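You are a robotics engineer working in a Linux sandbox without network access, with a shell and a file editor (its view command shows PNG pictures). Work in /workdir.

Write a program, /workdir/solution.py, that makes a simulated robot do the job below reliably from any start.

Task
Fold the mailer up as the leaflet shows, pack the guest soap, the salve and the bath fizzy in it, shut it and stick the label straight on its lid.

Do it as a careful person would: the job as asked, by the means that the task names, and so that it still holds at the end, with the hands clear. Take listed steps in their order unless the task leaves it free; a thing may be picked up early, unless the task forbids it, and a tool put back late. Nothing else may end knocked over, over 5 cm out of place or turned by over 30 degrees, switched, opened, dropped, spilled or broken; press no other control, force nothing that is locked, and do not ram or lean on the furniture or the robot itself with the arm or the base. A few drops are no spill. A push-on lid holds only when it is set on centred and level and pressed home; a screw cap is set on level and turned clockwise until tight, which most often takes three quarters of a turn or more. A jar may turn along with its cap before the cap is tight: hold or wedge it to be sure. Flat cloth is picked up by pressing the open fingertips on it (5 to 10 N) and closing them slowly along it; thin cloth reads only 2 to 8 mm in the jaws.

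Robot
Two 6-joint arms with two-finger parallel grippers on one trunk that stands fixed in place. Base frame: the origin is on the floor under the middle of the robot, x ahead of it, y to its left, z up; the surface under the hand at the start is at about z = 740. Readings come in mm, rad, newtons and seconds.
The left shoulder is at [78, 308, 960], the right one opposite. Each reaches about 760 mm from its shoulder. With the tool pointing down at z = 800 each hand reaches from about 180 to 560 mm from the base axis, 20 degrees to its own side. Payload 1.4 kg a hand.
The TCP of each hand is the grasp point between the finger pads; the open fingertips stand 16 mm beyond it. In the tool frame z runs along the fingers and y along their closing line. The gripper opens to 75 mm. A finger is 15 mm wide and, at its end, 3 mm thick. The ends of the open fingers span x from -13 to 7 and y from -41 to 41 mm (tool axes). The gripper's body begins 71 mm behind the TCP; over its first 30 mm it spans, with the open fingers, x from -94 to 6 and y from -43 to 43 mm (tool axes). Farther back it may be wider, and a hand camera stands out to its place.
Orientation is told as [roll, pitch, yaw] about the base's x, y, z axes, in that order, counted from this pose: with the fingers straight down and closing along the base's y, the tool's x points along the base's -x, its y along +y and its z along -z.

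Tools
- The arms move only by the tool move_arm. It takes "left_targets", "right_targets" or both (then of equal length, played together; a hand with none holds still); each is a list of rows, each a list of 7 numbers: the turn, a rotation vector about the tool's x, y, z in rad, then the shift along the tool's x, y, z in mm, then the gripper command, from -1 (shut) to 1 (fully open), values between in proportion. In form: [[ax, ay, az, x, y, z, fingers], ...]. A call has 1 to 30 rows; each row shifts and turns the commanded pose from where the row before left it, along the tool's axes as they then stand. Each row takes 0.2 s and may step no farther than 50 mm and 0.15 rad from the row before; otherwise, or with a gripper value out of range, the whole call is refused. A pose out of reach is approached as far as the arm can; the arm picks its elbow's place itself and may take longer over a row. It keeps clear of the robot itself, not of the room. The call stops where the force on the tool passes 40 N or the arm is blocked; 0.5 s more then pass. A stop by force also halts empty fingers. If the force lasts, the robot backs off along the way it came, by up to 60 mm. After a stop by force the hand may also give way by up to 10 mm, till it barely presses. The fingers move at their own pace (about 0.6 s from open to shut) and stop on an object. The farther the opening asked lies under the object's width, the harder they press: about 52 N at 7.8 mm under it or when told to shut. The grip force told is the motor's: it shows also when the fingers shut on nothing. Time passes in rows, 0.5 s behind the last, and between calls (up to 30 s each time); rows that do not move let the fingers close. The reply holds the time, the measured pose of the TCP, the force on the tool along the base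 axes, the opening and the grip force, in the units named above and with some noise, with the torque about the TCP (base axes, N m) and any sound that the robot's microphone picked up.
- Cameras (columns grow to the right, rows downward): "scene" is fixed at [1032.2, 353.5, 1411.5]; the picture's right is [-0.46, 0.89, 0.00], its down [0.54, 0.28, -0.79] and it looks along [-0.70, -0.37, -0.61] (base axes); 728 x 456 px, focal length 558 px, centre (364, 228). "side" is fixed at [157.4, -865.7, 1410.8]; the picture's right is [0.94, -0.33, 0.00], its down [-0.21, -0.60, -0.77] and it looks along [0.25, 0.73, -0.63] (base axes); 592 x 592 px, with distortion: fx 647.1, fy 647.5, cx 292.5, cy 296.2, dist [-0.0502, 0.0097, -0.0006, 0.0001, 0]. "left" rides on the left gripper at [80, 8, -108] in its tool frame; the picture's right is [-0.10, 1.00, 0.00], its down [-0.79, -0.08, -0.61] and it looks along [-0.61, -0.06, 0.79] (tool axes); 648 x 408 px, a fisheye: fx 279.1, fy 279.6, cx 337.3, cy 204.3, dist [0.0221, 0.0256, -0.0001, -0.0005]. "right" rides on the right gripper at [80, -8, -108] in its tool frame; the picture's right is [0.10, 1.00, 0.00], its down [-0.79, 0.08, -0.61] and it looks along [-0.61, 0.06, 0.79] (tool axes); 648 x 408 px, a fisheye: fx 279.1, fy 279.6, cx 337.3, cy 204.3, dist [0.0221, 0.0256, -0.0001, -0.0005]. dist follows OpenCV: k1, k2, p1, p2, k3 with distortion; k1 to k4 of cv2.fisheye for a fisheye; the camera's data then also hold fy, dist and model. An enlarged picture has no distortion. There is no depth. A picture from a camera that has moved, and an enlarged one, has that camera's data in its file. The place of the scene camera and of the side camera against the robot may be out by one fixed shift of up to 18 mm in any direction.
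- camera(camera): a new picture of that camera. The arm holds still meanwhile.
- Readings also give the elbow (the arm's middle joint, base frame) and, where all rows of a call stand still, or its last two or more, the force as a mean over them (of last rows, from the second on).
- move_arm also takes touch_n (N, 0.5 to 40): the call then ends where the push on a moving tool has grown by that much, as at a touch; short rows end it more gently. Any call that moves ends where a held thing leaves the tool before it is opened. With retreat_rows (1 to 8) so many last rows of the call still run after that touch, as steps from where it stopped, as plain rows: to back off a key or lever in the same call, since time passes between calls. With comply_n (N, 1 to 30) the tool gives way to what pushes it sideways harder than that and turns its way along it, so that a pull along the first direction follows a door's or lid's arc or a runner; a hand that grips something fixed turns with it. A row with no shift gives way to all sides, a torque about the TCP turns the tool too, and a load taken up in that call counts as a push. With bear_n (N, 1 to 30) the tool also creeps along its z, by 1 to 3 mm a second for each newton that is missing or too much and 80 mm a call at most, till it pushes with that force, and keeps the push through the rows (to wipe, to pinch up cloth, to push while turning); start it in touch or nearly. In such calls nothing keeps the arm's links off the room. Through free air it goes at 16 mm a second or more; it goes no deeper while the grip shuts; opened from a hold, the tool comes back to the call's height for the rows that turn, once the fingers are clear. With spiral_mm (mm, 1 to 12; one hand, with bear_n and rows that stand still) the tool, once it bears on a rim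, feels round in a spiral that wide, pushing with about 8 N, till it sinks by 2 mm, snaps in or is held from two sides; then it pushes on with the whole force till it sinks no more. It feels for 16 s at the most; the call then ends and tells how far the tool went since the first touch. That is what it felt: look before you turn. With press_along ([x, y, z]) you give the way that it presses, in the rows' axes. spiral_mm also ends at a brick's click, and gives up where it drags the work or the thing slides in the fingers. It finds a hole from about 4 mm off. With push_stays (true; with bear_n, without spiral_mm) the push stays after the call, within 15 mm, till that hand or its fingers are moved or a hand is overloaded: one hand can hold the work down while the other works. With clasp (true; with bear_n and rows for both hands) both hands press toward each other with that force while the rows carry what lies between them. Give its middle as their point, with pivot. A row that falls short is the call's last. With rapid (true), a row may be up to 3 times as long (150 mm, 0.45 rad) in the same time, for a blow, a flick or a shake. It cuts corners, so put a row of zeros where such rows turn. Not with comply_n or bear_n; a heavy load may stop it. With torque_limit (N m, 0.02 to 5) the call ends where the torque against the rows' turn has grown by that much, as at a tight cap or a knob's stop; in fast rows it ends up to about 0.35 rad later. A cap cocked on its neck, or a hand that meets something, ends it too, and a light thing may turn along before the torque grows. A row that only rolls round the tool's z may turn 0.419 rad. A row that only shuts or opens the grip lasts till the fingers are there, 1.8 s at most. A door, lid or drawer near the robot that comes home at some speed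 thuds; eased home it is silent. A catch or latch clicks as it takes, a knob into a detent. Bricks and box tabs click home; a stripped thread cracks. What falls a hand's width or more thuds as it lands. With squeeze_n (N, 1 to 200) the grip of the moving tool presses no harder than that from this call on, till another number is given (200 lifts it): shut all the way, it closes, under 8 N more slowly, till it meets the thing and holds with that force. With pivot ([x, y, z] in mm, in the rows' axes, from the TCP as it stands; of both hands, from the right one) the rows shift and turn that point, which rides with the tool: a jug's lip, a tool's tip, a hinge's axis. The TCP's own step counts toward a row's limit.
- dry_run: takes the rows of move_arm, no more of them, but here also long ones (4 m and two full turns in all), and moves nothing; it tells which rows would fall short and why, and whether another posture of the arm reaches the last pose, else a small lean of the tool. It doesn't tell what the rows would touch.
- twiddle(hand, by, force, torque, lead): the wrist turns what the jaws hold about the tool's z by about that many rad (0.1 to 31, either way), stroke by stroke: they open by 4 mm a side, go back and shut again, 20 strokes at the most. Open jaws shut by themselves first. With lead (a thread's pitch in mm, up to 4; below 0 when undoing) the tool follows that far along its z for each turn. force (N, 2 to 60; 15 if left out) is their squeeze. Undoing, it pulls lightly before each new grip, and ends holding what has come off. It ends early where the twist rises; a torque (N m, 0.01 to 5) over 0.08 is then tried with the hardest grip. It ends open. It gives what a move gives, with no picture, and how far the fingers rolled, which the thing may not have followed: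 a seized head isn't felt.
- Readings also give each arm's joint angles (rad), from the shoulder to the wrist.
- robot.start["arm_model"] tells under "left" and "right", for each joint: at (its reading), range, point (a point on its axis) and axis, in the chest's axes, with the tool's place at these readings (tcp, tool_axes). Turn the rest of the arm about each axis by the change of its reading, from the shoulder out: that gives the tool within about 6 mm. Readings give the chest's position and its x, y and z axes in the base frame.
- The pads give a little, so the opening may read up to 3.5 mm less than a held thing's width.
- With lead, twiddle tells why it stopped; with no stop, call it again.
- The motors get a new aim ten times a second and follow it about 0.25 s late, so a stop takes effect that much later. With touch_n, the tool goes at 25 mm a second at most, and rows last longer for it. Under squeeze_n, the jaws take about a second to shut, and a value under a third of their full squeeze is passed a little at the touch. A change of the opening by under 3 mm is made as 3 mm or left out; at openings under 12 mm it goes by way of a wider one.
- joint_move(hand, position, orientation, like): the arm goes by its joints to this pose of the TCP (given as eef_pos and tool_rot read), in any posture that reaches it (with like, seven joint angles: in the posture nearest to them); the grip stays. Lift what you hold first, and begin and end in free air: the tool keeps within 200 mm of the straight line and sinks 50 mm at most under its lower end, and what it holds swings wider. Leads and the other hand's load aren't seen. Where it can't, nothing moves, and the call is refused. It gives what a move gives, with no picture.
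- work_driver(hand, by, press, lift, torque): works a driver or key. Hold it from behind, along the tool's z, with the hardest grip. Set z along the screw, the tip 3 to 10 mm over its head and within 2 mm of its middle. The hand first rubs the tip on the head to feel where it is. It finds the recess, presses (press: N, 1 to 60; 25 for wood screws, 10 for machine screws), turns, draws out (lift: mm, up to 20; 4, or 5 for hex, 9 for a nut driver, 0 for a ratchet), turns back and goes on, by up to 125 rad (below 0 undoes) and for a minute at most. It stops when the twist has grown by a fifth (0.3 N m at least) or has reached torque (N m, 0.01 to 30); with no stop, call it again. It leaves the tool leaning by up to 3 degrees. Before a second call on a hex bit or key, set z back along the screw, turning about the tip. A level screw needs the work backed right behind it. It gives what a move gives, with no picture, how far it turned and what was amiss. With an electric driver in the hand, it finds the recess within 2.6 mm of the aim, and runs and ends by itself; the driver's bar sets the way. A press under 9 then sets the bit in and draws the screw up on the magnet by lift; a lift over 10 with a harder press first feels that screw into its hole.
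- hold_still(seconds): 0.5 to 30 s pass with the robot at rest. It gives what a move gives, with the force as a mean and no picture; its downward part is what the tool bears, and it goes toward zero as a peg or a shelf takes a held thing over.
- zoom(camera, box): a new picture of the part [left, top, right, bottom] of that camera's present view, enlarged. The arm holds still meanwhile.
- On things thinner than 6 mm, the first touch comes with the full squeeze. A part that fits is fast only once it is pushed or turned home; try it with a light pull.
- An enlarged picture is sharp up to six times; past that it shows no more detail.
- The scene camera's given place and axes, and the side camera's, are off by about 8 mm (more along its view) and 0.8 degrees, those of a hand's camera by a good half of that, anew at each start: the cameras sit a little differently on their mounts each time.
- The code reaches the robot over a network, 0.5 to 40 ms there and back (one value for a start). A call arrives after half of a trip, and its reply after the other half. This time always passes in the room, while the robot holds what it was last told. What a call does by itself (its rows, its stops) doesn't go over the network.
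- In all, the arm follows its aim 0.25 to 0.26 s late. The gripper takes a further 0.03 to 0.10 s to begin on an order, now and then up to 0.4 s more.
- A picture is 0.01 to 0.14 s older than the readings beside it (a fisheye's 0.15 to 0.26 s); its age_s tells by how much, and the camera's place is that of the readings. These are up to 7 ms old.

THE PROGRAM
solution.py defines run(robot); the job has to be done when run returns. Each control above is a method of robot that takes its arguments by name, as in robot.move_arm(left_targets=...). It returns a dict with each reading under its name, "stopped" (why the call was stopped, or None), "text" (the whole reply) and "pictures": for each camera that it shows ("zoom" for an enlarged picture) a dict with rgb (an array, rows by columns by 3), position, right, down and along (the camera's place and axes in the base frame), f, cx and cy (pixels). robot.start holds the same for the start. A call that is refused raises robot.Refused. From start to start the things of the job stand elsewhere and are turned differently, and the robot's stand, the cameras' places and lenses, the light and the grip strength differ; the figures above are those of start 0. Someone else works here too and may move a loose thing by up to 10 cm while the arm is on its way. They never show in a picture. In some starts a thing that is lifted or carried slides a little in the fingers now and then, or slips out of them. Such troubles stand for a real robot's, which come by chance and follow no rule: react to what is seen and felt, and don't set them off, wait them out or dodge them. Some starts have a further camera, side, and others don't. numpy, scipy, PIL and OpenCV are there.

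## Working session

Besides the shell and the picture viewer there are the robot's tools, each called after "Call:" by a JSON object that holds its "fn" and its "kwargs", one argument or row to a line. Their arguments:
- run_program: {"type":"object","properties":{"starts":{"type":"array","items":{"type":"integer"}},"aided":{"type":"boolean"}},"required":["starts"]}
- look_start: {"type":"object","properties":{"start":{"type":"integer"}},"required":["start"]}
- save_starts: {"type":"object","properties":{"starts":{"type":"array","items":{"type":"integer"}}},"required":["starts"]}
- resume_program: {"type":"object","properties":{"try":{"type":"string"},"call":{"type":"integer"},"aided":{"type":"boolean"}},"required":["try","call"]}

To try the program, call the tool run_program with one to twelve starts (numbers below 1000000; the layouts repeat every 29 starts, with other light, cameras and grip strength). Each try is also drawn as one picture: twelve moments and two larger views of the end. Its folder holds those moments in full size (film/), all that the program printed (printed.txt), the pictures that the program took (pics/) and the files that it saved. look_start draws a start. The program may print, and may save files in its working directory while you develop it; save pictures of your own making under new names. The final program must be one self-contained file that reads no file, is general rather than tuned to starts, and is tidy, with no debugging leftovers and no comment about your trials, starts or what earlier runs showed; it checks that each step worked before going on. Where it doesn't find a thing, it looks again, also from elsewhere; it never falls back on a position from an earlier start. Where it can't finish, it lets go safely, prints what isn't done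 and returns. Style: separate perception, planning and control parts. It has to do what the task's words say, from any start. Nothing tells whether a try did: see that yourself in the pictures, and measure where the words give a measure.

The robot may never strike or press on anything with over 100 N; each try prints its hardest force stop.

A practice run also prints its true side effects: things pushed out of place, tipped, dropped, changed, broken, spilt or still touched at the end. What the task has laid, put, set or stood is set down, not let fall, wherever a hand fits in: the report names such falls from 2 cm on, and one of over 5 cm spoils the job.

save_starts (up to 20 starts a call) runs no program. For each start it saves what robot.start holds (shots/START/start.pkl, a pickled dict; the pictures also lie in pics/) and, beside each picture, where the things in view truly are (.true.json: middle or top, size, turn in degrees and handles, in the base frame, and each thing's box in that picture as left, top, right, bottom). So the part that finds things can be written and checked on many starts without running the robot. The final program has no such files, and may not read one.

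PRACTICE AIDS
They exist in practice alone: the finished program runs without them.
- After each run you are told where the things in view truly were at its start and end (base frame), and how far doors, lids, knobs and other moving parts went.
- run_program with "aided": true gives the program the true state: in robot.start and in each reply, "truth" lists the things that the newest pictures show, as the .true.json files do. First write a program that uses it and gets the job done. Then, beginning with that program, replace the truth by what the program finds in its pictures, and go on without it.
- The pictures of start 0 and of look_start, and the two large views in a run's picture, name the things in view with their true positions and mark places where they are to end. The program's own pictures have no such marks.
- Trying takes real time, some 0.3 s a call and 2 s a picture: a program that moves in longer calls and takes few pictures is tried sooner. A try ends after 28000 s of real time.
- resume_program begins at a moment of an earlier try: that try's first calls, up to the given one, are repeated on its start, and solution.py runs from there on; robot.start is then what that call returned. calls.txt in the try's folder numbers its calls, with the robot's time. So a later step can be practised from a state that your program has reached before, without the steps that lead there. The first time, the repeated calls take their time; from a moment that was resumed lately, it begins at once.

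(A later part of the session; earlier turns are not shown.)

```bash
cd /workdir && cat src/00_head.py src/10_mailer.py src/40_plan.py src/45_folds.py
```

```text
"""Fold a gift mailer, pack it, shut it and label it.

Lengths are in mm.  A pose is a 4 x 4 matrix.  A hand's pose is that of its fingertips, with the
tool's axes.  The box frame lies on the table under the middle of the mailer's bottom, with X to
the right and Y towards the lid.
"""
import contextlib
import copy
import functools
import itertools
import re

import cv2
import numpy as np
from scipy import ndimage
from scipy.optimize import least_squares, minimize
from scipy.spatial import cKDTree
from scipy.spatial.distance import cdist

TABLE_Z = 740.0
HANDS = ("left", "right")
SIDE = {"left": -1, "right": 1}
OTHER = {"left": "right", "right": "left"}
RIGHTWARD, FORWARD, DOWN = np.diag([1.0, -1.0, -1.0])


class Failure(Exception):
    """A step that could not be done."""


# ======================================================================================
# Geometry
# ======================================================================================

def unit(v):
    v = np.asarray(v, float)
    return v / (np.linalg.norm(v, axis=-1, keepdims=True) + 1e-12)


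def sind(degrees):
    return np.sin(np.radians(degrees))


def cosd(degrees):
    return np.cos(np.radians(degrees))


def rotation(vector):
    return cv2.Rodrigues(np.asarray(vector, float))[0]


def rotation_vector(matrix):
    axis = np.array([matrix[2, 1] - matrix[1, 2], matrix[0, 2] - matrix[2, 0],
                     matrix[1, 0] - matrix[0, 1]]) / 2
    sine = np.linalg.norm(axis)
    return axis * np.arctan2(sine, (np.trace(matrix) - 1) / 2) / max(sine, 1e-12)


def pose(position=(0, 0, 0), axes=None):
    result = np.eye(4)
    result[:3, 3] = position
    if axes is not None:
        result[:3, :3] = axes
    return result


def inverse(frame):
    return pose(-frame[:3, :3].T @ frame[:3, 3], frame[:3, :3].T)


def apply(frame, points):
    return np.asarray(points, float) @ frame[:3, :3].T + frame[:3, 3]


def on_table(x, y, yaw):
    """The frame that lies on the table at x, y, turned by yaw degrees."""
    return pose((x, y, TABLE_Z), rotation((0, 0, np.radians(yaw))))


def place_of(frame):
    """x, y and yaw of a frame that lies on the table."""
    return np.array([frame[0, 3], frame[1, 3], np.degrees(np.arctan2(frame[1, 0], frame[0, 0]))])


def turn_about(point, axis, degrees):
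    axes = rotation(unit(axis) * np.radians(degrees))
    return pose(point - axes @ np.asarray(point, float), axes)


def blend(first, second, share):
    turn = rotation_vector(first[:3, :3].T @ second[:3, :3])
    return pose(first[:3, 3] + share * (second[:3, 3] - first[:3, 3]),
                first[:3, :3] @ rotation(share * turn))


def separation(first, second):
    """Distance (mm) and angle (rad) between two poses."""
    return (np.linalg.norm(first[:3, 3] - second[:3, 3]),
            np.linalg.norm(rotation_vector(first[:3, :3].T @ second[:3, :3])))


def arc(x, y, radius, start, end, count=5):
    return [(x + radius * cosd(a), y + radius * sind(a)) for a in np.linspace(start, end, count)]


# ======================================================================================
# The mailer: its panels as they lie in the flat blank
# ======================================================================================

CARD, DOUBLE_WALL = 3.0, 9.8
GOODS = {"guest soap": (35, 24, 24), "salve": (24, 24, 22), "bath fizzy": (24, 24, 22)}  # half sides, height
LABEL_HEIGHT, TRAY_FLOOR = 75.0, 5.0


class Panel:
    """A stiff piece of the blank; it rises about a crease through `hinge` on its parent."""

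    def __init__(self, parent, hinge, outward, outline):
        self.parent = parent
        self.hinge = np.array([*hinge, CARD / 2])
        self.axis = np.cross([*outward, 0], [0, 0, 1.0])
        self.outline = np.array(outline, float)

    def samples(self, step=16):
        """Points that are spread evenly over the panel."""
        low, high = self.outline.min(0), self.outline.max(0)
        xs, ys = (np.linspace(a, b, 2 + int((b - a) / step)) for a, b in zip(low, high))
        return [(x, y, CARD / 2) for x in xs for y in ys
                if cv2.pointPolygonTest(self.outline.astype(np.float32), (x, y), True) > -4]


def make_panels():
    def both_halves(half):
        return half + [(-x, y) for x, y in half[::-1] if abs(x) > 1e-6]

    panels = {
        "bottom": Panel(None, (0, 0), (0, 1), both_halves([(98, -56.5), (98, 56.5)])),
        "front": Panel("bottom", (0, -56.5), (0, -1),
                       both_halves(arc(0, -114.3, 11, 90, 0) + [(95, -114.3), (95, -56.5)])),
        "back": Panel("bottom", (0, 56.5), (0, 1), both_halves([(95, 56.5), (95, 114.3)])),
        "lid": Panel("back", (0, 114.3), (0, 1), both_halves([(87, 114.3), (87, 223)])),
        "tuck": Panel("lid", (0, 223), (0, 1), both_halves([(82, 223)] + arc(60, 252, 22, 0, 90))),
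    }
    ear = [(95, 59.5), (142, 59.5), (147, 64.5), (147, 96), (122, 110), (95, 112)]
    wings = [
        ("front ear", "front", 95, [(x, -y) for x, y in ear[::-1]]),
        ("back ear", "back", 95, ear),
        ("outer", "bottom", 98, [(98, -56.5), (101, -57.7), (156, -57.7), (156, 57.7),
                                 (101, 57.7), (98, 56.5)]),
        ("top", "{} outer", 156, [(156, -54), (163, -54), (163, 54), (156, 54)]),
        ("inner", "{} top", 163, [(163, -54), (218.5, -50.5), (218.5, 50.5), (163, 54)]),
        ("flap", "lid", 87, [(87, 116), (95, 117.5), (105, 123), (115, 132.5), (125, 145.5),
                             (135, 162), (135, 199), (87, 216)]),
    ]
    for hand, side in SIDE.items():
        for name, parent, crease, outline in wings:
            panels[f"{hand} {name}"] = Panel(parent.format(hand), (side * crease, 0), (side, 0),
                                             [(side * x, y) for x, y in outline[::side]])
    return panels


PANELS = make_panels()
SLOTS = [np.array([(89, 18), (93.5, 18), (93.5, 41), (89, 41)]) * (sx, sy)
         for sx in (-1, 1) for sy in (-1, 1)]


def panel_frames(angles):
    """Where each panel of the flat blank is carried by these angles of the creases and of the bottom (degrees)."""
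    pitch, roll = angles.get("pitch", 0.0), angles.get("roll", 0.0)
    frames = {"bottom": turn_about((0, 56.5 * np.tanh(2 * pitch), 0), RIGHTWARD, -pitch)
              @ turn_about((98 * np.tanh(2 * roll), 0, 0), FORWARD, -roll)}
    for name, panel in PANELS.items():
        if panel.parent:
            frames[name] = frames[panel.parent] @ turn_about(panel.hinge, panel.axis,
                                                             angles.get(name, 0.0))
    return frames


# ======================================================================================
# Planning
# ======================================================================================

OVERFOLD = 142.0    # card that is held this far over springs back to nearly square
SETTING_TIME = 5.0  # s for which a crease is held bent
DRAG_EXCESS = 1.15  # fingertips creep on the card that they drag
THRUST = 12.0       # N against a cut edge, so that friction can lift it
ELBOW_ROOM = 25.0   # what an arm keeps free around it on its way
FORK = 40.0         # opening of a hand that has one finger under a panel and one over it


def sprung_back(degrees):
    """Where a crease comes to rest after it was held at this angle."""
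    return 0.61 * degrees - 3.5


def grip(position, heading=-90.0, lean=(0.0, 0.0)):
    """A fingertip pose.

    With the fingers straight down, `heading` is the direction (degrees from X) in which the
    camera stands out; the hand is then leant over its tips by `lean` degrees towards X and Y.
    """
    upright = np.array([[cosd(heading), sind(heading), 0], [sind(heading), -cosd(heading), 0],
                        [0, 0, -1]]).T
    return pose(position, rotation(np.radians([-lean[1], lean[0], 0])) @ upright)


def rest_pose(hand):
    return grip((290, -SIDE[hand] * 310, TABLE_Z + 220), 180)


def survey_poses(hand, blank):
    """Varied poses from which a hand's camera sees most of the flat blank."""
    side = SIDE[hand]
    x, y, _ = apply(blank, (0, 30, 0))
    frame = on_table(np.clip(x, 320, 420), y, -90)
    wishes = [(0, 30, 150, 0, (0, 0)), (60, 20, 105, 0, (40, 0)), (90, -10, 105, 60, (35, -10)),
              (0, -10, 115, 110, (10, 10)), (-40, 10, 105, 50, (-15, 0)), (0, 40, 110, 10, (0, -25)),
              (90, 30, 105, -50, (15, -10)), (60, 0, 110, -30, (20, 20)), (-30, 10, 105, 20, (30, 10))]
    poses = []
    for aside, ahead, up, turn, lean in wishes:
        for back in range(0, 200, 20):
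            wish = frame @ grip((side * (aside + back), ahead - 0.6 * back, up), -90 + side * turn,
                                (side * lean[0], lean[1]))
            if joint_margin(hand, wish) > 0.2:
                poses.append(wish)
                break
    return poses


def viewing_pose(room, hand, point, obstacles, height=150):
    """A pose, about this far over the table, from which a hand's camera looks down on a point."""
    def merit(choice):
        back, turn, pitch = choice
        tip = tip_for(*choice)
        space = min(room.margin(hand, tip), gap_between(arm_balls(hand, joint_angles(hand, tip), 0.0), obstacles))
        off_axis = np.degrees(np.arccos(unit(apply(inverse(tip), point) - (85, 0, -124)) @ (-0.3, 0, 0.95)))
        return 3 * min(space, 25) - back / 10 - abs(turn) / 10 - max(off_axis - 8, 0)

    def tip_for(back, turn, pitch):
        heading = homeward + turn
        direction = np.array([cosd(heading), sind(heading)])
        return grip((*point[:2] + back * direction, TABLE_Z + height), heading, pitch * direction)

    homeward = np.degrees(np.arctan2(*(SHOULDER * (1, SIDE[hand], 1) - point)[1::-1]))
    return tip_for(*max(itertools.product(range(-40, 241, 40), (0, -45, 45, -90, 90), range(-20, 31, 10)), key=merit))


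# The strokes below are laid out in the box frame for the right hand; `for_hand` mirrors them.

class Waypoint:
    """Where a hand is to be, how far open, and with what force (N) it is to push there.

    With `finger`, the position is that of the inner face of the finger that lies in that direction.
    """

    def __init__(self, position, heading, lean=(0, 0), opening=0.0, force=(0, 0, 0), finger=None):
        self.pose = grip(position, heading, lean)
        if finger is not None:
            self.pose = self.pose @ pose((0, -np.sign(self.pose[:3, 1] @ finger) * opening / 2, 0))
        self.opening = opening
        self.force = np.array(force, float)

    def but(self, shift=(0, 0, 0), back=0.0, **changes):
        """A copy that is shifted, drawn back along the fingers, or otherwise changed."""
        result = copy.copy(self)
        vars(result).update(changes)
        result.pose = pose(shift) @ result.pose @ pose((0, 0, -back))
        return result

    def against(self, direction, newtons=0.0):
        """A copy whose fingertips' foremost corner in that direction, not their middle, is there."""
        reach = np.abs(np.asarray(direction) @ self.pose[:3, :2]) @ (TIP_WIDTH / 2, TIP_THICKNESS)
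        return self.but(-reach * np.asarray(direction), force=newtons * np.asarray(direction))


def for_hand(hand, stroke):
    if hand == "right":
        return stroke
    flip = np.diag([-1.0, 1.0, 1.0, 1.0])
    return [step.but(pose=flip @ step.pose @ MIRROR, force=flip[:3, :3] @ step.force) for step in stroke]


def placed(frame, stroke):
    return [step.but(pose=frame @ step.pose) for step in stroke]


def pushing_panel(name, spot, angles, heading, lean, newtons=0.0):
    """Shut fingertips on the outer face of a panel, at a spot given as in the flat blank."""
    frame = panel_frames(angles)[name]
    return Waypoint(apply(frame, (*spot, 0)), heading, lean).against(frame[:3, 2], newtons)


def pin_down(spot, heading, lean, against=(0, 0)):
    """A fingertip comes down on the flat card and keeps it from sliding."""
    touch = Waypoint((*spot, CARD), heading, lean).against(DOWN)
    stroke = [touch.but((0, 0, 70)), touch.but((0, 0, 6)), touch.but(force=15 * DOWN)]
    return stroke + any(against) * [touch.but(force=20 * DOWN + 6 * np.array([*against, 0]))]


def plan_pin(room, hand, box, spots, obstacles, against=(0, 0)):
    """The most upright pin, on the earliest of these spots, that leaves the arm enough room."""
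    def merit(choice):
        rank, heading, *lean = choice
        above, low = (box @ step.pose for step in for_hand(hand, pin_down(spots[rank], heading, lean)[:2]))
        angles = joint_angles(hand, low)
        space = min(room.margin(hand, above), room.margin(hand, low), gap_between(arm_balls(hand, angles), obstacles),
                    gap_between(arm_balls(hand, angles, 0.0, 30), obstacles) + 8)
        return min(space, 22) - 0.1 * np.hypot(*lean) - 0.01 * abs(heading) - 2 * rank

    rank, heading, *lean = max(itertools.product(range(len(spots)), range(-90, 31, 15), range(0, 49, 8),
                                                        range(-32, 9, 8)), key=merit)
    return pin_down(spots[rank], heading, lean, against)


def drag(hand, motion, spot, heading, *lean):
    """A fingertip presses on the mailer and takes part in this motion of it over the table."""
    touch = Waypoint(spot, heading, lean).against(DOWN)
    way = place_of(motion) * (SIDE[hand], 1, SIDE[hand]) * DRAG_EXCESS
    poses = [moved(np.eye(4), *share * way) @ touch.pose for share in np.linspace(0, 1, 5)]
    pull = 7 * (DOWN + 0.5 * unit(poses[-1][:3, 3] - poses[0][:3, 3]))
    end = touch.but(pose=poses[-1])
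    return ([touch.but((0, 0, 70)), touch.but((0, 0, 6)), touch.but(force=7 * DOWN)]
            + [touch.but(pose=p, force=pull) for p in poses] + [end.but((0, 0, 6)), end.but((0, 0, 80))])


def plan_drag(room, box, goal):
    """For each hand, its stroke in a drag by both; the farther apart they press, the better the blank turns."""
    def options(hand, spot):
        for heading, *lean in itertools.product(range(-120, 1, 30), (-12, 0, 12, 25), (-25, -10, 8, 24)):
            stroke = drag(hand, inverse(box) @ goal, (*spot, CARD), heading, *lean)
            tips = [box @ step.pose for step in for_hand(hand, stroke[:2] + stroke[-2:])]
            space = min(25, *(room.margin(hand, tip, 0.0) for tip in tips))
            yield (space - np.hypot(*lean) / 10 + spot[0] / 12, stroke,
                   [room.in_the_way(hand, tip, 0.0) for tip in tips[1:3]])

    def best(hand):
        return [option for spot in ((195, 0), (140, 0), (120, 85), (72, 20), (72, 170))
                for option in sorted(options(hand, spot), key=lambda option: -option[0])[:8]]

    left, right = max(itertools.product(*map(best, HANDS)),
                      key=lambda pair: pair[0][0] + pair[1][0] + min(20, *map(gap_between, pair[0][2], pair[1][2])))
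    return {"left": left[1], "right": right[1]}


def bracing_flap(angle, thrust=THRUST, press=0.0):
    """One finger presses against the flap's cut edge, so that friction takes the flap along."""
    along = cosd(angle) * RIGHTWARD - sind(angle) * DOWN
    return Waypoint((87, 172, 0.5) + 48 * along, -90, (11, 0), FORK, press * DOWN - thrust * along, finger=RIGHTWARD)


def brace_flap():
    """The fingertip, firmly on the table, slides up to the flat flap."""
    beside = bracing_flap(0, 0).but((4, 0, 0))
    return [beside.but((0, 0, 60)), beside.but((0, 0, 5)), *3 * [beside.but(force=13 * DOWN)],
            *(bracing_flap(0, thrust, 13) for thrust in (3, 6, 9, THRUST))]


def lift_flap():
    """The strokes that bend the braced flap up, and that let it back."""
    return ([bracing_flap(0, THRUST, press) for press in range(12, 0, -1)] + [*map(bracing_flap, range(0, 46, 9))],
            [bracing_flap(34), bracing_flap(22), bracing_flap(18, 4), bracing_flap(18, -2)])


def scoop_flap():
    """One finger goes in under the bent-up flap."""
    def fork(x, z, lean):
        return Waypoint((x, 175, z), -90, (lean, 0), FORK, finger=RIGHTWARD)

    return [fork(146, 20, 25), fork(143, 3, 35), fork(124, 3, 38), fork(112, 11, 40), fork(103, 16, 40)]


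def holding_flap(wall, flap, slant, opening=0.0, newtons=0.0):
    """Fingers round a lid flap; at no slant they come from the side, at 90 degrees from the tuck."""
    spot = np.array([107, 175, CARD / 2])
    frames = panel_frames({"back": wall, "right flap": flap})
    flat = Waypoint(spot, -90, (90, 0), opening, newtons * frames["back"][:3, 2])
    return flat.but(pose=frames["right flap"] @ turn_about(spot, (0, 0, 1), slant) @ flat.pose)


def swing_lid(start, end, opening=0.0, effort=1 / 36):
    """The hand on the flap goes from one (wall, flap, slant) to another."""
    return [holding_flap(*hold, opening, effort * hold[0]) for hold in np.linspace(start, end, 8)]


def best_hold(room, hand, box, holds):
    """The first of these holds on the flap that leaves the arm enough room, or else most; and that room."""
    return max(((min(16, room.margin(hand, box @ for_hand(hand, [holding_flap(*hold)])[0].pose)), hold)
                for hold in holds), key=lambda option: option[0])


def plan_heave(room, hand, box, goal):
    """The holds with which a hand takes the flat lid, bends it up, lets it rest and, at `goal`, leans it back."""
    def option(wall, slant):
        rest = sprung_back(wall)
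        spaces, holds = zip(*(best_hold(room, hand, frame, [(angle, flap, slant) for flap in flaps])
                              for frame, angle, flaps in ((box, 0, (50, 57, 65)), (box, wall, (24, 32, 40)),
                                                          (goal, rest, (25, 33)), (goal, rest - 25, (45, 52, 60)),
                                                          (box, wall / 2, (42,)))))
        return min(spaces) + wall / 3 - abs(slant) / 100, holds[:4]

    return max(itertools.starmap(option, itertools.product(range(78, 95, 4), range(-2, 31, 2))))[1]


def plan_second_heave(room, hand, box):
    """The holds with which a hand takes the half-raised lid, bends it over, flattens the flap and lets it rest."""
    for least, wall, last, slant, flap in itertools.product((10, 0), range(116, 90, -4), range(76, 89, 4),
                                                            range(22, 51, 4), (24, 32, 40)):
        start, bent, slack = (56, flap, slant), (wall, -7, slant), (last, 0, slant)
        stroke = for_hand(hand, leave_flap(slack) + swing_lid(bent, slack) + swing_lid(start, bent))
        if all(room.margin(hand, box @ step.pose) > least for step in stroke):
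            return start, bent, slack
    raise Failure("the back wall can't be bent over here")


def leave_flap(hold):
    return [holding_flap(*hold, 50).but(back=back) for back in (0, 45)]


def catch_front_wall():
    """One finger presses the raised wall down to a known height, the other goes in under its edge."""
    def fork(y, z, opening, lean=25):
        return Waypoint((66, y, z), 0, (10, -lean), opening, finger=FORWARD)

    return [fork(-124, 85, 65), fork(-126, 17, 48), fork(-100, 12, 44), fork(-96, 17, 24), fork(-82, 32, 8),
            fork(-74, 38, 0)]


def holding_front(angle, radius=36.0, opening=0.0, x=60.0, slant=34.0):
    """Fingers that pinch the front wall from above, their tips `radius` from its crease."""
    spot = np.array([x, -56.5 - radius, CARD / 2])
    flat = Waypoint(spot, 0, (0, -90), opening)
    return flat.but(pose=panel_frames({"front": angle})["front"] @ turn_about(spot, (0, 0, 1), slant) @ flat.pose)


def anchor_front_wall(angle):
    """The half-raised wall is held down on the table, by a hand that leans away from the lid."""
    return holding_front(angle, 42, 0, 66, 14).but(force=4 * DOWN)


def pushing_front_ear(wall, ear):
    heading, *lean = (np.interp(ear, (-25, 142), ends) for ends in ((-45, 0), (30, 16), (-5, 0)))
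    return pushing_panel("right front ear", (133, -84), {"front": wall, "right front ear": ear}, heading, lean,
                         max(ear, 0) / 75)


def pushing_back_ear(wall, ear, name="right back ear", spot=(134, 89)):
    heading, *lean = (np.interp(ear, (-25, 50, 142), values) for values in
                      ((-95, -78, -10 - 1.3 * wall), (38, 38, 46), (30 - 0.4 * wall, -30, -30)))
    return pushing_panel(name, spot, {"back": wall, name: ear}, heading, lean, max(ear, 0) / 75)


def pushing_flap(wall, flap):
    step = pushing_back_ear(wall, flap, "right flap", (124, 178))
    return step.but(force=3.5 * step.force)


def fold_ear(name, wall, degrees):
    """The stroke that pushes a wall's ear or the lid's flap round, and the one that leaves it."""
    push = functools.partial({"front": pushing_front_ear, "back": pushing_back_ear, "lid": pushing_flap}[name], wall)
    approach = [(25, -15, 60)] if name == "front" else [(45, 0, 60), (25, 0, 5)]
    slack = sprung_back(degrees) - 25
    clear = push(slack).but((0, 0, 25), back=30)
    return ([*map(push(-25).but, approach), *map(push, np.linspace(-25, degrees, 9))],
            [*map(push, np.linspace(degrees, slack, 4)), clear, clear.but((30, 0, 50))])


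def bridging_ears(wall, newtons=0.0):
    """The rear finger's slanting edge lies on the back ear's; with the wall up the other lies on the front ear's."""
    spot = apply(panel_frames({"back": wall, "right back ear": 90})["right back ear"], (138, 101, CARD / 2))
    step = Waypoint(spot - (0, 4, 0), -180, (47, 0), 24, newtons * DOWN, finger=-FORWARD)
    return step.but(pose=step.pose @ pose((22, 0, 15)))


def stand_back_wall(wall):
    """The fingers follow the back ear down and forward, till they bear on both ears."""
    return [bridging_ears(wall).but((20, 0, 40)), bridging_ears(wall).but((0, 0, 5))] + [
        bridging_ears(angle, newtons) for angle, newtons in np.linspace((wall, 4), (87, 9), 5)] + [bridging_ears(87, 16)]


def holding_ears(opening=0.0):
    """Fingers that pinch the ends of both ears."""
    return Waypoint((95, 4, 6), -90, (0, -28), opening)


def take_ears():
    return [holding_ears(56).but(back=60), holding_ears(56), holding_ears(8), holding_ears()]


def inner_wall(outer, bend):
    return panel_frames({"right outer": outer, "right top": bend / 2, "right inner": bend / 2})["right inner"]


def holding_wing(outer, bend, opening=0.0):
    """Fingers that pinch the wing's free end."""
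    flat = Waypoint((200, 0, CARD / 2), -90, (90, 0), opening)
    slant = turn_about(flat.pose[:3, 3], DOWN, outer / 3.5)
    return flat.but(pose=inner_wall(outer, bend) @ slant @ flat.pose, force=-RIGHTWARD * outer / 30)


def scoop_wing():
    """One finger goes in under the wing's bent-up end."""
    def fork(x, z, lean):
        return Waypoint((x, 0, z), -90, (lean, 0), FORK, finger=RIGHTWARD)

    return [fork(230, 60, 28), fork(230, 12, 28), fork(204, 9, 34), fork(197, 16, 38),
            holding_wing(12, 42, 14), holding_wing(12, 42)]


def raise_wing():
    return [holding_wing(outer, bend) for outer, bend in np.linspace((12, 42), (92, 8), 7)]


def leave_wing():
    slack = holding_wing(56, 18).but(force=np.zeros(3))
    return [holding_wing(74, 14), slack, slack.but(opening=20), slack.but(back=32, opening=20)]


def roll_wing():
    """The inner finger pushes the wing up and over, till it stands between the fingers like a roof."""
    def lead(outer, bend, lean, opening, reach=35):
        return Waypoint(apply(inner_wall(outer, bend), (163 + reach, -22, 0)), -90, (lean, -21), opening,
                        finger=-RIGHTWARD)

    return [lead(35, 15, 20, 0, 74), lead(35, 15, 25, 0), lead(53, 22, 25, 30), lead(72, 45, 25, 55),
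            lead(82, 70, 28, 58), lead(82, 100, 28, 58), lead(84, 108, 26, 48),
            lead(89, 120, 18, 40, 36), lead(90, 140, 5, 33, 39)]


def roll_wing_again():
    """The outer finger stands up a wing that has sprung open, and the roll goes on from there."""
    rest = roll_wing()[5:]
    return [rest[0].but((42, 0, 60)), rest[0].but((42, 0, 6)), *rest]


def squeeze_wing():
    """The fingers close the roof into a double wall without dragging its tabs on the floor."""
    return [Waypoint((x, -22, z), -90, (lean, -21), opening, finger=-RIGHTWARD)
            for x, z, lean, opening in ((74, 20, -2, 29), (80, 22, -1, 22), (86, 24, 1, 15), (90, 24, 2, DOUBLE_WALL))]


def holding_side(newtons=0.0, rock=0.0):
    """Fingers that pinch a double wall and push it down."""
    return Waypoint((94.5, -22, 22), -90, (0, rock - 21), 0.0, newtons * DOWN)


def take_side():
    around = holding_side().but(opening=30)
    return [around.but((0, 0, 70)), around, holding_side()]


def pressing_side(newtons):
    """Shut fingertips come down on top of a double wall."""
    touch = Waypoint((93, -10, 61), -50, (1, -7))
    return [touch.but((0, 0, 35)), touch.but((0, 0, 5)), touch.but(force=newtons * DOWN)]


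def holding_tuck(lid, tuck, slant, radius=12.0, opening=0.0):
    """Fingers that pinch the tuck, their tips `radius` from its crease: below zero they clamp the lid, too."""
    spot = np.array([32, 223 + radius, CARD / 2])
    flat = Waypoint(spot, 0, (0, 90), opening)
    frame = panel_frames({"back": 89, "lid": lid, "tuck": tuck})["tuck"]
    return flat.but(pose=frame @ turn_about(spot, DOWN, slant) @ flat.pose)


def clamp_tuck():
    around = holding_tuck(0, 0, 22, -12, 40)
    return [around.but(back=75), around, around.but(opening=0.0), around.but(opening=0.0, force=5 * DOWN)]


def straddling_tuck(lid, tuck, opening, lean):
    """The front finger is on the tuck, the other one behind the lid."""
    frame = panel_frames({"back": 89, "lid": lid, "tuck": tuck})["tuck"]
    return Waypoint(apply(frame, (36, 265, 0)), 0, (15, lean), opening, finger=FORWARD)


def with_lid(angle, stroke):
    """A stroke that is laid out for the upright lid, for one that is lowered by this angle."""
    return placed(turn_about((0, 56.5, 59.3), RIGHTWARD, angle), stroke)


def square_flap(angle):
    """Fingers pinch a folded flap from the front, below the tuck's way, and so set it to this angle."""
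    around = holding_flap(89, angle, 15, 30).but((0, -8, -22))
    return [around.but(back=55), around, around.but(opening=0.0)]


def roll_tuck():
    """The front finger pushes the half-bent tuck round, till tuck and lid stand between the fingers like a roof."""
    steps = [straddling_tuck(*step) for step in ((0, 44, 50, -28), (2, 70, 60, -24), (3, 100, 60, -18),
                                                 (3, 125, 55, -10), (3, 150, 35, -7))]
    return [steps[0].but((0, 8, 12), back=15), *steps]


def pressing_lid(lid, radius, opening=0.0, lean=0.0, newtons=0.0):
    """The rear finger is on the lid, `radius` from its hinge."""
    spot = apply(panel_frames({"back": 89, "lid": lid})["lid"], (30, 114.3 + radius, 0))
    return Waypoint(spot, 0, (12, lean), opening, newtons * DOWN, finger=-FORWARD)


def lower_lid():
    """The lid is swung down by that roof, and the tuck let go only once it is inside the front wall."""
    swing = [with_lid(angle, roll_tuck())[-1].but(force=3 * DOWN) for angle in (12, 28, 42)]
    return swing + [pressing_lid(*step) for step in (
        (62, 72, 32, -48, 3), (78, 72, 32, -46, 5), (79, 74, 33, -30, 5), (79, 76, 38, -14, 5), (80, 78, 48, 0, 5),
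        (91, 80, 48, 0, 6), (91, 80, 48, 0, 22))]
```

```bash
cd /workdir && cat src/34_folded.py src/42_room.py src/46_goods.py src/47_pack.py src/48_places.py
```

```text
class BlankEdges:
    """Points along the edges of the blank's panels, and which of them a camera can see."""

    ORIGIN = np.array([-240, -130])

    def __init__(self):
        self.map = np.full((420, 480), -1, np.int16)
        loops = [(0, slot[::int(np.sign(slot[0].prod()))][::-1]) for slot in SLOTS]
        for index, panel in enumerate(PANELS.values()):
            cv2.fillPoly(self.map, [np.round(panel.outline - self.ORIGIN).astype(np.int32)], index)
            loops.append((index, panel.outline))
        rims = [rim(loop, 0, 6) for _, loop in loops]
        steps = np.vstack([np.roll(points, -1, 0) - points for points in rims])
        self.panel = np.repeat([index for index, _ in loops], [len(points) for points in rims])
        self.points, self.along = np.vstack(rims) + steps / 2, unit(steps)

    def seen_from(self, view, frames):
        """The panel, the place on the face that looks at the camera and the normal in the picture, for open edges."""
        eyes = np.array([apply(inverse(frame), view.pose[:3, 3]) for frame in frames])
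        facing = unit(eyes[self.panel] - self.points - (0, 0, CARD / 2))[:, 2:]
        points = self.points + (facing > 0) * (0, 0, CARD)
        here, further, outside = (carried(frames[self.panel], points + shift)
                                  for shift in (0, self.along, 2.5 * np.cross(self.along, (0, 0, 1))))
        pixels = view.pixels(here)
        seen = view.shows(pixels) & (np.abs(facing[:, 0]) > 0.1)
        for index, (frame, eye) in enumerate(zip(frames, eyes)):
            rays = apply(inverse(frame), outside) - eye
            share = (CARD / 2 - eye[2]) / (rays[:, 2] + 1e-9)
            cells = np.clip(np.round((eye + share[:, None] * rays)[:, :2] - self.ORIGIN), 0, (479, 419)).astype(int)
            seen &= (self.map[cells[:, 1], cells[:, 0]] != index) | (share < 0) | ((share - 1) * np.linalg.norm(rays, axis=1) > 8)
        normals = unit(view.pixels(further) - pixels)[:, ::-1] * (-1, 1) * np.sign(facing)
        return self.panel[seen], points[seen], normals[seen]


EDGES = BlankEdges()
CREASES = ["pitch", "roll", *list(PANELS)[1:]]
PANEL_RIMS = [rim(panel.outline, CARD / 2, 25) for panel in PANELS.values()]


def carried(frames, points):
    """Each point as its own frame carries it."""
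    return np.einsum("nij,nj->ni", frames[:, :3, :3], points) + frames[:, :3, 3]


class MailerFit:
    """Fits the mailer's place and creases to pictures, starting from what is expected.

    The unknowns, among them how far each camera is out, are counted in units of their likely size.
    """

    def __init__(self, views, box, angles, loose):
        self.cameras, self.views, self.box = list(views), list(views.values()), box
        self.expected = np.array([angles.get(name, 0.0) for name in CREASES])
        self.spread = np.r_[20, 20, 8, [20 if name in loose else 3 if name in PANELS else 0.4 for name in CREASES]]
        self.camera_spread = np.repeat([(1.5, 0.005) if name in HANDS else (0.6, 0) for name in views], 3, axis=1)
        self.x = np.zeros(self.spread.size + self.camera_spread.size)
        self.silhouette = Silhouette(self.views, ("teal", "wood"))

    def state(self, x):
        change = x[:self.spread.size] * self.spread
        return moved(self.box, *change[:3]), dict(zip(CREASES, self.expected + change[3:]))

    def frames(self, x):
        box, angles = self.state(x)
        return box @ np.array(list(panel_frames(angles).values()))

    def body(self, x):
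        return [*map(apply, self.frames(x), PANEL_RIMS)]

    def cover(self, wide):
        """Roughly: the mailer is laid over as much teal and as little wood as can be."""
        def merit(x):
            return self.silhouette.score(self.body(x @ free)) - (300 if wide else 1500) * np.abs(x).sum()

        free = np.eye(self.x.size)[np.flatnonzero(self.spread > 3)]
        starts = itertools.product((0, -3, 3) if wide else (0,), repeat=3)
        self.x = max((climb(merit, np.pad(start, (0, len(free) - 3)), np.full(len(free), 0.8), 3) for start in starts),
                     key=merit) @ free

    def fits(self):
        return self.silhouette.share(self.body(self.x)) > 0.88

    def slips(self, x):
        return x[self.spread.size:].reshape(-1, 6) * self.camera_spread

    def hand_error(self, hand, tip):
        """How far a hand's fingertips lie from where they were thought to be."""
        index = self.cameras.index(hand)
        slip = self.slips(self.x)[index]
        return slip[:3] + np.cross(slip[3:], (tip - self.views[index].pose)[:3, 3])

    def project(self, x, edges):
        frames = self.frames(x)
        for view, slip, (panels, points, *_) in zip(self.views, self.slips(x), edges):
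            rays = (carried(frames[panels], points) - view.pose[:3, 3] - slip[:3]) @ rotation(slip[3:])
            yield view.pixels(view.pose[:3, 3] + rays), np.linalg.norm(rays, axis=1) / view.focal[0]

    def sharpen(self):
        """Exactly: its edges are drawn to the nearest borders of teal that face the same way."""
        borders = [np.concatenate([teal_borders(view, 3), np.full((2, 1, 2), 1e4)], 1) for view in self.views]
        trees = [cKDTree(np.c_[points, 12 * normals]) for points, normals in borders]
        for tolerance in (5, 4, 3, 2, 2, 1.5, 1, 1):
            edges = [EDGES.seen_from(view, self.frames(self.x)) for view in self.views]
            targets, weights = [], []
            for (pixels, scale), (*_, normals), border, tree in zip(self.project(self.x, edges), edges, borders, trees):
                nearest, facing = border[:, tree.query(np.c_[pixels, 12 * normals])[1]]
                targets.append(nearest)
                weights.append(((facing * normals).sum(1) > 0.85)
                               / (1 + (np.linalg.norm(nearest - pixels, axis=1) * scale / (2 * tolerance)) ** 4))

            def misfit(x):
                return np.concatenate([((pixels - target) * edge[2]).sum(1) * scale * weight / tolerance ** 0.5
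                                       for (pixels, scale), target, edge, weight in zip(self.project(x, edges), targets, edges, weights)] + [x])

            now = misfit(self.x)
            slopes = np.array([misfit(self.x + step) - now for step in 0.01 * np.eye(self.x.size)]).T / 0.01
            self.x = self.x - np.linalg.lstsq(slopes, now, rcond=None)[0]
        self.support = [round(w.sum()) for w in weights]
        self.doubt = np.sqrt(np.diag(np.linalg.inv(slopes.T @ slopes)))[:self.spread.size] * self.spread
        self.debug = edges, weights


HAND_BALLS = np.array([(86, -8, -131, 21), (40, -8, -135, 8), (-50, 0, -58, 14), (-44, 0, -135, 30),
                       (-44, 0, -175, 34), *((x, y, -92, 14) for x in (-84, -44, -4) for y in (-33, 33))])
FINGER_BALLS = np.array([(0, 0, -5, 6), (-6, 0, -18, 11), (-4, 4, -38, 10), (-29, 4, -38, 10), (-6, 10, -62, 14),
                         (-42, 8, -60, 14), (-75, 10, -74, 14)])


def arm_balls(hand, angles, opening=None, bare=0.0):
    """Balls (x, y, z, radius) that fill an arm; with an opening also its fingers, but for `bare` mm."""
    tip, joints, axes = arm_chain(angles)
    balls = HAND_BALLS if opening is None else np.vstack(
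        [HAND_BALLS] + [(FINGER_BALLS + (0, opening / 2, 0, 0)) * (1, side, 1, 1) for side in (-1, 1)])
    balls = balls[balls[:, 2] < -bare]
    forearm = joints[3] + np.outer((0, 60, 120, 180), rotation(FOREARM_BEND * axes[2]) @ unit(joints[2] - joints[3]))
    centres = np.vstack([apply(tip, balls[:, :3]), joints[4] - 61 * axes[4], joints[2], forearm])
    return np.c_[centres * (1, SIDE[hand], 1), np.r_[balls[:, 3], 42, 72, 46, 36, 42, 76]]


def mailer_points(angles):
    frames = panel_frames(angles)
    return np.vstack([apply(frames[name], panel.samples) for name, panel in PANELS.items()])


def mailer_balls(box, angles):
    """Small balls that cover the mailer."""
    return np.pad(apply(box, mailer_points(angles)), ((0, 0), (0, 1)), constant_values=CARD)


def gap_between(balls, others):
    return (cdist(balls[:, :3], others[:, :3]) - balls[:, 3:] - others[:, 3]).min()


def box_distance(points, centre, half):
    beyond = np.abs(points - centre) - half
    return np.linalg.norm(np.maximum(beyond, 0), axis=-1) + np.minimum(beyond.max(-1), 0)


TRUNK, SHOULDERS = ((0, 0, 821), (157, 440, 33)), ((60, 0, 905), (42, 342, 55))


class Room:
    """What stands around the mailer, as blocks: each a frame, a middle in it and half its size."""

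    def __init__(self):
        self.blocks = {"trunk": (np.eye(4), *TRUNK), "unexplored": (on_table(0, 0, 0), 0, (2000, 2000, 70))}
        self.table_edge = 0.0
        self.misread = {hand: np.zeros(3) for hand in HANDS}   # the robot keeps clear of itself by its readings

    def furnish(self, label, goods, leaflet):
        """The label lies on its feeder, and the goods on a tray beyond which the arms don't go."""
        soap, salve, fizzy = (goods[name][:2, 3] for name in GOODS)
        tray = on_table(*(0.4 * soap + 0.3 * salve + 0.3 * fizzy), np.degrees(np.arctan2(*(soap - fizzy)[::-1])) - 106)
        limit = max(410, *apply(tray, [(x, y, 0) for x in (-85, 85) for y in (-110, 110)])[:, 1] + 20)
        self.blocks = {"trunk": self.blocks["trunk"], "tray": (tray, 0, (85, 110, 15)),
                       "leaflet": (leaflet @ turn_about((0, 0, 0), RIGHTWARD, -20), (0, 200, 0), (900, 200, 400)),
                       "beyond": (on_table(0, limit + 500, 0), 0, (2000, 500, 2000))}
        self.blocks |= {name: (goods[name], 0, size) for name, size in GOODS.items()}
        self.set_feeder(label)

    def set_feeder(self, label):
        self.blocks |= {"feeder": (label, (0, 38, -LABEL_HEIGHT), (60, 60, 76)), "label": (label, 0, (30, 45, 1))}

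    def clearance(self, points):
        return np.min([box_distance((points - frame[:3, 3]) @ frame[:3, :3], middle, half)
                       for frame, middle, half in self.blocks.values()], 0)

    def in_the_way(self, hand, tip, opening):
        """Balls round an arm that the other one has to keep off, both in truth and by the readings."""
        balls = arm_balls(hand, joint_angles(hand, tip), opening) + (0, 0, 0, 4)
        return np.vstack([balls, balls + (*(self.misread[hand] - self.misread[OTHER[hand]]), 0)])

    def free(self, hand, balls):
        body = [box_distance(balls[:, :3] + self.misread[hand], *part) for part in (TRUNK, SHOULDERS)]
        return (np.min([self.clearance(balls[:, :3]), balls[:, 2] - TABLE_Z, *body], 0) - balls[:, 3]).min()

    def margin(self, hand, tip, opening=None):
        """How much room (mm) an arm has at this pose; a degree to a joint's end counts as 2 mm."""
        angles = joint_angles(hand, tip)
        ends = 2 * np.degrees(np.r_[angles - JOINT_LOW, JOINT_HIGH - angles].min())
        if ends < 0:
            return ends - separation(as_right(hand, arm_chain(angles)[0]), tip)[0]
        ends = min(ends, 10 + spare_reach(angles))
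        if opening is not None:
            ends = min(ends, self.clearance(finger_edges(tip, opening)).min() + 10)
        return min(self.free(hand, arm_balls(hand, angles)), ends)

    def route(self, hand, start, goal, opening, obstacles):
        """Poses on a short way through the joints' space that keeps off the room and the obstacles."""
        def clearance(angles):
            balls = arm_balls(hand, angles, opening)
            return min(self.free(hand, balls), gap_between(balls, obstacles))

        def steps(*corners):
            return np.vstack([np.linspace(a, b, 2 + int(np.abs((b - a) * JOINT_LEVER).max() / 18))[1:]
                              for a, b in zip(corners, corners[1:])])

        first, last = (joint_angles(hand, within_reach(hand, tip)) for tip in (start, goal))
        at_first, at_last = clearance(first), clearance(last)
        detours = np.random.default_rng(0).normal(size=(150, 6)) * np.linspace(0, 160, 150)[:, None] / JOINT_LEVER
        best, shortfall = None, np.inf
        for detour in detours:
            way = steps(first, *(np.clip(first + share * (last - first) + detour, JOINT_LOW + 0.1, JOINT_HIGH - 0.05)
                                 for share in (0.2, 0.8)), last)
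            count, worst = np.arange(len(way)), 0.0
            wanted = np.minimum(ELBOW_ROOM, np.minimum(at_first + 2 * count, at_last + 2 * count[::-1]) - 2)
            for index in np.argsort(count % 5, kind="stable"):
                worst = max(worst, wanted[index] - clearance(way[index]))
                if worst >= shortfall:
                    break
            else:
                best, shortfall = way, worst
                if worst == 0:
                    break
        return [as_right(hand, arm_chain(angles)[0]) for angles in best[-3::-2][::-1]] + [goal]


BERTHS = ((0, (33, 33)), (54, (0, 20)), (-53, (16, 28)))   # x in the box, and the pitches that fit there
FINGER_OUTLINE = np.array([(0, -6, 6, 2.5), (29, -34, 6, 7.5), (57, -61, 6, 19), (70, -94, 6, 24)])
FINGER_EDGES = np.array([(x, y, -up) for a, b in zip(FINGER_OUTLINE, FINGER_OUTLINE[1:])
                         for up, rear, front, thickness in np.linspace(a, b, 5) for x in (rear, front) for y in (0, thickness)])


def finger_edges(tip, opening):
    """Points along the edges of both fingers."""
    return apply(tip, np.vstack([(FINGER_EDGES + (0, opening / 2, 0)) * (1, side, 1) for side in (-1, 1)]))


def distance_from_good(points, name, frame):
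    local = apply(inverse(frame), points)
    if name != "guest soap":
        local = np.c_[np.hypot(*local[:, :2].T), np.zeros(len(local)), local[:, 2]]
    return box_distance(local, 0, GOODS[name]).min()


def holding_good(foot, heading, pitch):
    """The fingertip pose for a good that stands at `foot`; the hand leans to its camera's side."""
    return grip(np.add(foot, (0, 0, 15)), heading, pitch * np.array([cosd(heading), sind(heading)])) @ pose((2, 0, 7))


def plan_pick(room, hand, name, goods, pitches, obstacles):
    """The fingertip pose of the best hold on a good, and the nearest pitch within `pitches`."""
    def option(heading, pitch):
        tip, allowed = goods[name] @ holding_good((0, 0, 0), heading, pitch), np.clip(pitch, *pitches)
        space = min(12, room.margin(hand, tip) / 2, room.margin(hand, pose((0, 0, 70)) @ tip) / 2)
        if space > 0:
            space = min(space, gap_between(arm_balls(hand, joint_angles(hand, tip), 70), obstacles),
                        *(distance_from_good(finger_edges(tip, 70), *good) for good in goods.items() if good[0] != name))
        return min(space, 4 * space - 12) - abs(pitch - allowed) / 4 - abs(pitch) / 100, tip, allowed

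    return max((option(heading, pitch) for heading in range(0, 360, 180 if name == "guest soap" else 15)
                for pitch in range(-10, 51, 5)), key=lambda choice: choice[0])[1:]


def reachable_pitches(room, hand, box, x, pitches):
    """That part of a berth's range of pitches which leaves the arm most room."""
    choices = np.linspace(*pitches, 7)
    space = np.array([min(20, *(room.margin(hand, box @ step.pose) for step in
                                for_hand(hand, [setting_down(x, pitch).but((0, 0, up)) for up in (0, 80)])))
                      for pitch in choices])
    return choices[space > space.max() - 2][[0, -1]]


def setting_down(x, pitch):
    """The soap goes in the middle and a tin at either side, tipped so that the wrist clears the lid."""
    if x == 0:
        return Waypoint((0, 0, 0), 0).but(pose=holding_good((0, 4, CARD), -90, pitch))
    foot = np.array([x, 8, CARD + 4])
    return Waypoint((0, 0, 0), 0).but(pose=turn_about(foot, RIGHTWARD, 10) @ holding_good(foot, 0, pitch))


LABEL_SPOT = pose((21, 0, 60))


def holding_label(tilt, slant, heading, opening=0.0):
    """Fingers round the near end of a label that lies at the origin; they bend that end up by `tilt`."""
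    spot = np.array([slant / 4, -33, 0])
    flat = Waypoint(spot, heading, (0, -90), opening)
    return flat.but(pose=turn_about((0, -22, 0), RIGHTWARD, -tilt) @ turn_about(spot, -DOWN, slant) @ flat.pose)


def hanging_label(hold):
    """The frame of the held label, which droops a little, in that of the fingertips."""
    return inverse(holding_label(6, *hold[1:]).pose)


def plan_label(room, label, box):
    """The room (mm) that the right arm has, and its holds on the label at the feeder and on the lid."""
    def room_to_take(hold):
        return min(room.margin("right", label @ step.pose) for step in take_label(hold)[:3:2])

    def room_to_lay(hold):
        stroke = placed(LABEL_SPOT, leave_label(lay_label(hold)[-1]))[1:]
        over_lid = box_distance(finger_edges(stroke[0].pose, stroke[0].opening), 0, (98, 57, 60)).min()
        return min(14 + 3 * over_lid, *(room.margin("right", box @ step.pose) for step in stroke))

    def best_hold(room_to, turn):
        return max((min(22, room_to((tilt, *turn))) - tilt / 4, (tilt, *turn)) for tilt in range(24, 55, 6))

    options = [(best_hold(room_to_take, turn), best_hold(room_to_lay, turn))
               for turn in itertools.product(range(-40, 41, 10), (0, 180))]
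    (first, take), (second, lay) = max(options, key=lambda holds: holds[0][0] + holds[1][0] - abs(holds[0][1][1]) / 20)
    return min(first + take[0] / 4, second + lay[0] / 4), take, lay


def take_label(hold):
    around = holding_label(*hold, 28).but((0, -2, -5))
    pinch = holding_label(*hold).but((0, 0, 2))
    return [around.but((0, -30, 8)), around, pinch, pinch, pinch.but((0, 0, 25)), pinch.but((0, -5, 75))]


def lay_label(hold):
    """The hanging label's far end meets the lid first, and the rest is rolled down from there."""
    pinch = holding_label(*hold)
    origin = pinch.but(-pinch.pose[:3, 3] * (0, 1, 1))
    stroke = [origin.but((0, 45 - 77.5 * cosd(slope), 77.5 * sind(slope))) for slope in np.linspace(hold[0] + 16, 9, 6)]
    return [stroke[0].but((0, 0, 25)), *stroke]


def leave_label(pinch):
    apart = pinch.but(opening=12)
    return [apart, apart, apart.but((0, -32, 0))]


def dab(y):
    """The left hand's fingertips press the label down at one spot."""
    touch = Waypoint(apply(LABEL_SPOT, (0, y, 1)) * (-1, 1, 1), -60, (28, 0))
    return [touch.but((0, 0, 10)), touch.but(force=10 * DOWN), touch.but(force=10 * DOWN), touch.but((0, 0, 10))]


def nudge():
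    """A push on the end of the front wall turns the shut box a little."""
    touch = Waypoint((85, -62, 30), 0, (10, -20))
    return [touch.but(shift) for shift in ((0, -20, 60), (0, -15, 0), (0, 25, 0), (0, -10, 0), (0, -20, 60))]


def make_stages():
    """For each stage of the work: the mailer's shape, how much table it needs before its middle, and key waypoints."""
    def ends(*strokes):
        return [step for stroke in strokes for step in stroke[:2] + stroke[:1:-2]]

    walls = {"front": 87, "back": 87} | {f"{hand} {wall} ear": 90 for hand in HANDS for wall in ("front", "back")}
    sides = [walls | {f"{hand} {part}": 90 for hand in hands for part in ("outer", "top", "inner")}
             for hands in (["right"], HANDS)]
    wing = scoop_wing() + ends(raise_wing(), leave_wing(), roll_wing(), pressing_side(0))
    flap = ends(*fold_ear("lid", 89, 160), clamp_tuck(), square_flap(91))
    return {
        "flat": ({}, 35, {"left": pin_down((30, 172), -45, (24, -24)),
                          "right": ends(brace_flap(), scoop_flap(), swing_lid((0, 55, 6), (82, 36, 6)))}),
        "walls": ({"back": 40}, 75, {"left": catch_front_wall() + [anchor_front_wall(104)],
                                     "right": [holding_flap(47, 33, 8), holding_flap(22, 60, 8)]
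                                     + ends(swing_lid((56, 32, 50), (108, -7, 50)), leave_flap((84, 0, 50)))}),
        "ears": ({"front": 87, "back": 50}, 75,
                 {"left": ends(*fold_ear("front", 87, 115), *fold_ear("back", 87, 115), take_ears()),
                  "right": ends(*fold_ear("front", 87, 142), *fold_ear("back", 52, 142), stand_back_wall(52))}),
        "right side": (walls, 65, {"left": take_ears(), "right": wing}),
        "left side": (sides[0], 65, {"left": wing, "right": [holding_side()]}),
        "packing": (sides[1], 65, {"left": [setting_down(*spot).but((0, 0, up)) for up in (0, 80)
                                            for spot in ((0, 33), (52, 10), (-52, 24))] + pressing_side(0),
                                   "right": [holding_side()]}),
        "lid": (sides[1], 75, {"left": flap,
                               "right": flap + [holding_tuck(0, 80, 35)] + ends(roll_tuck()) + lower_lid()[2:6]}),
    }


STAGES = make_stages()


def room_for(room, stage, box):
    """The room (mm) that the mailer and the arms have at each key moment of a stage."""
    angles, footing, strokes = STAGES[stage]
    return np.array([1.5 * room.clearance(apply(box, mailer_points(angles))).min(),
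                     2 * (box[0, 3] - room.table_edge - footing) + 20,
                     *(room.margin(hand, box @ step.pose, step.opening)
                       for hand, stroke in strokes.items() for step in for_hand(hand, stroke))])


def plan_place(room, box, stage, *later):
    """The place near the present one that suits a stage of the work, and if it can, later ones."""
    def want(stage, place):
        return np.linalg.norm(np.maximum(26 - room_for(room, stage, on_table(*place)), 0), 4)

    def cost(place, later=later):
        return (want(stage, place) ** 2 + sum(min(want(name, place), 30) for name in later) + (place[2] + 90) ** 2 / 10
                + np.linalg.norm(place - place_of(box)) / 6 + np.linalg.norm(place[:2] - (360, -40)) / 10)

    start = min((np.array([x, y, -90]) for x in range(260, 501, 40) for y in range(-200, 51, 25)),
                key=lambda place: cost(place, ()))
    simplex = np.vstack([start, start + np.diag([20, 20, 4])])
    return on_table(*minimize(cost, start, method="Nelder-Mead",
                              options={"initial_simplex": simplex, "xatol": 2, "fatol": 2, "maxfev": 90}).x)


def step_towards(room, box, goal):
    """Where one drag can take the flat blank on its way to a goal, without pushing anything."""
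    def merit(change):
        gap = min(room.clearance(apply(on_table(*start + share * change), points)).min() for share in (0.5, 1))
        return 10 * min(gap, 12) - np.linalg.norm((change - way) * (1, 1, 3))

    start, points = place_of(box), mailer_points({})
    way = place_of(goal) - start
    way *= min(1, 75 / (np.hypot(*way[:2]) + 1.3 * abs(way[2])))
    return on_table(*start + climb(merit, way, (8, 8, 3), 1))
```

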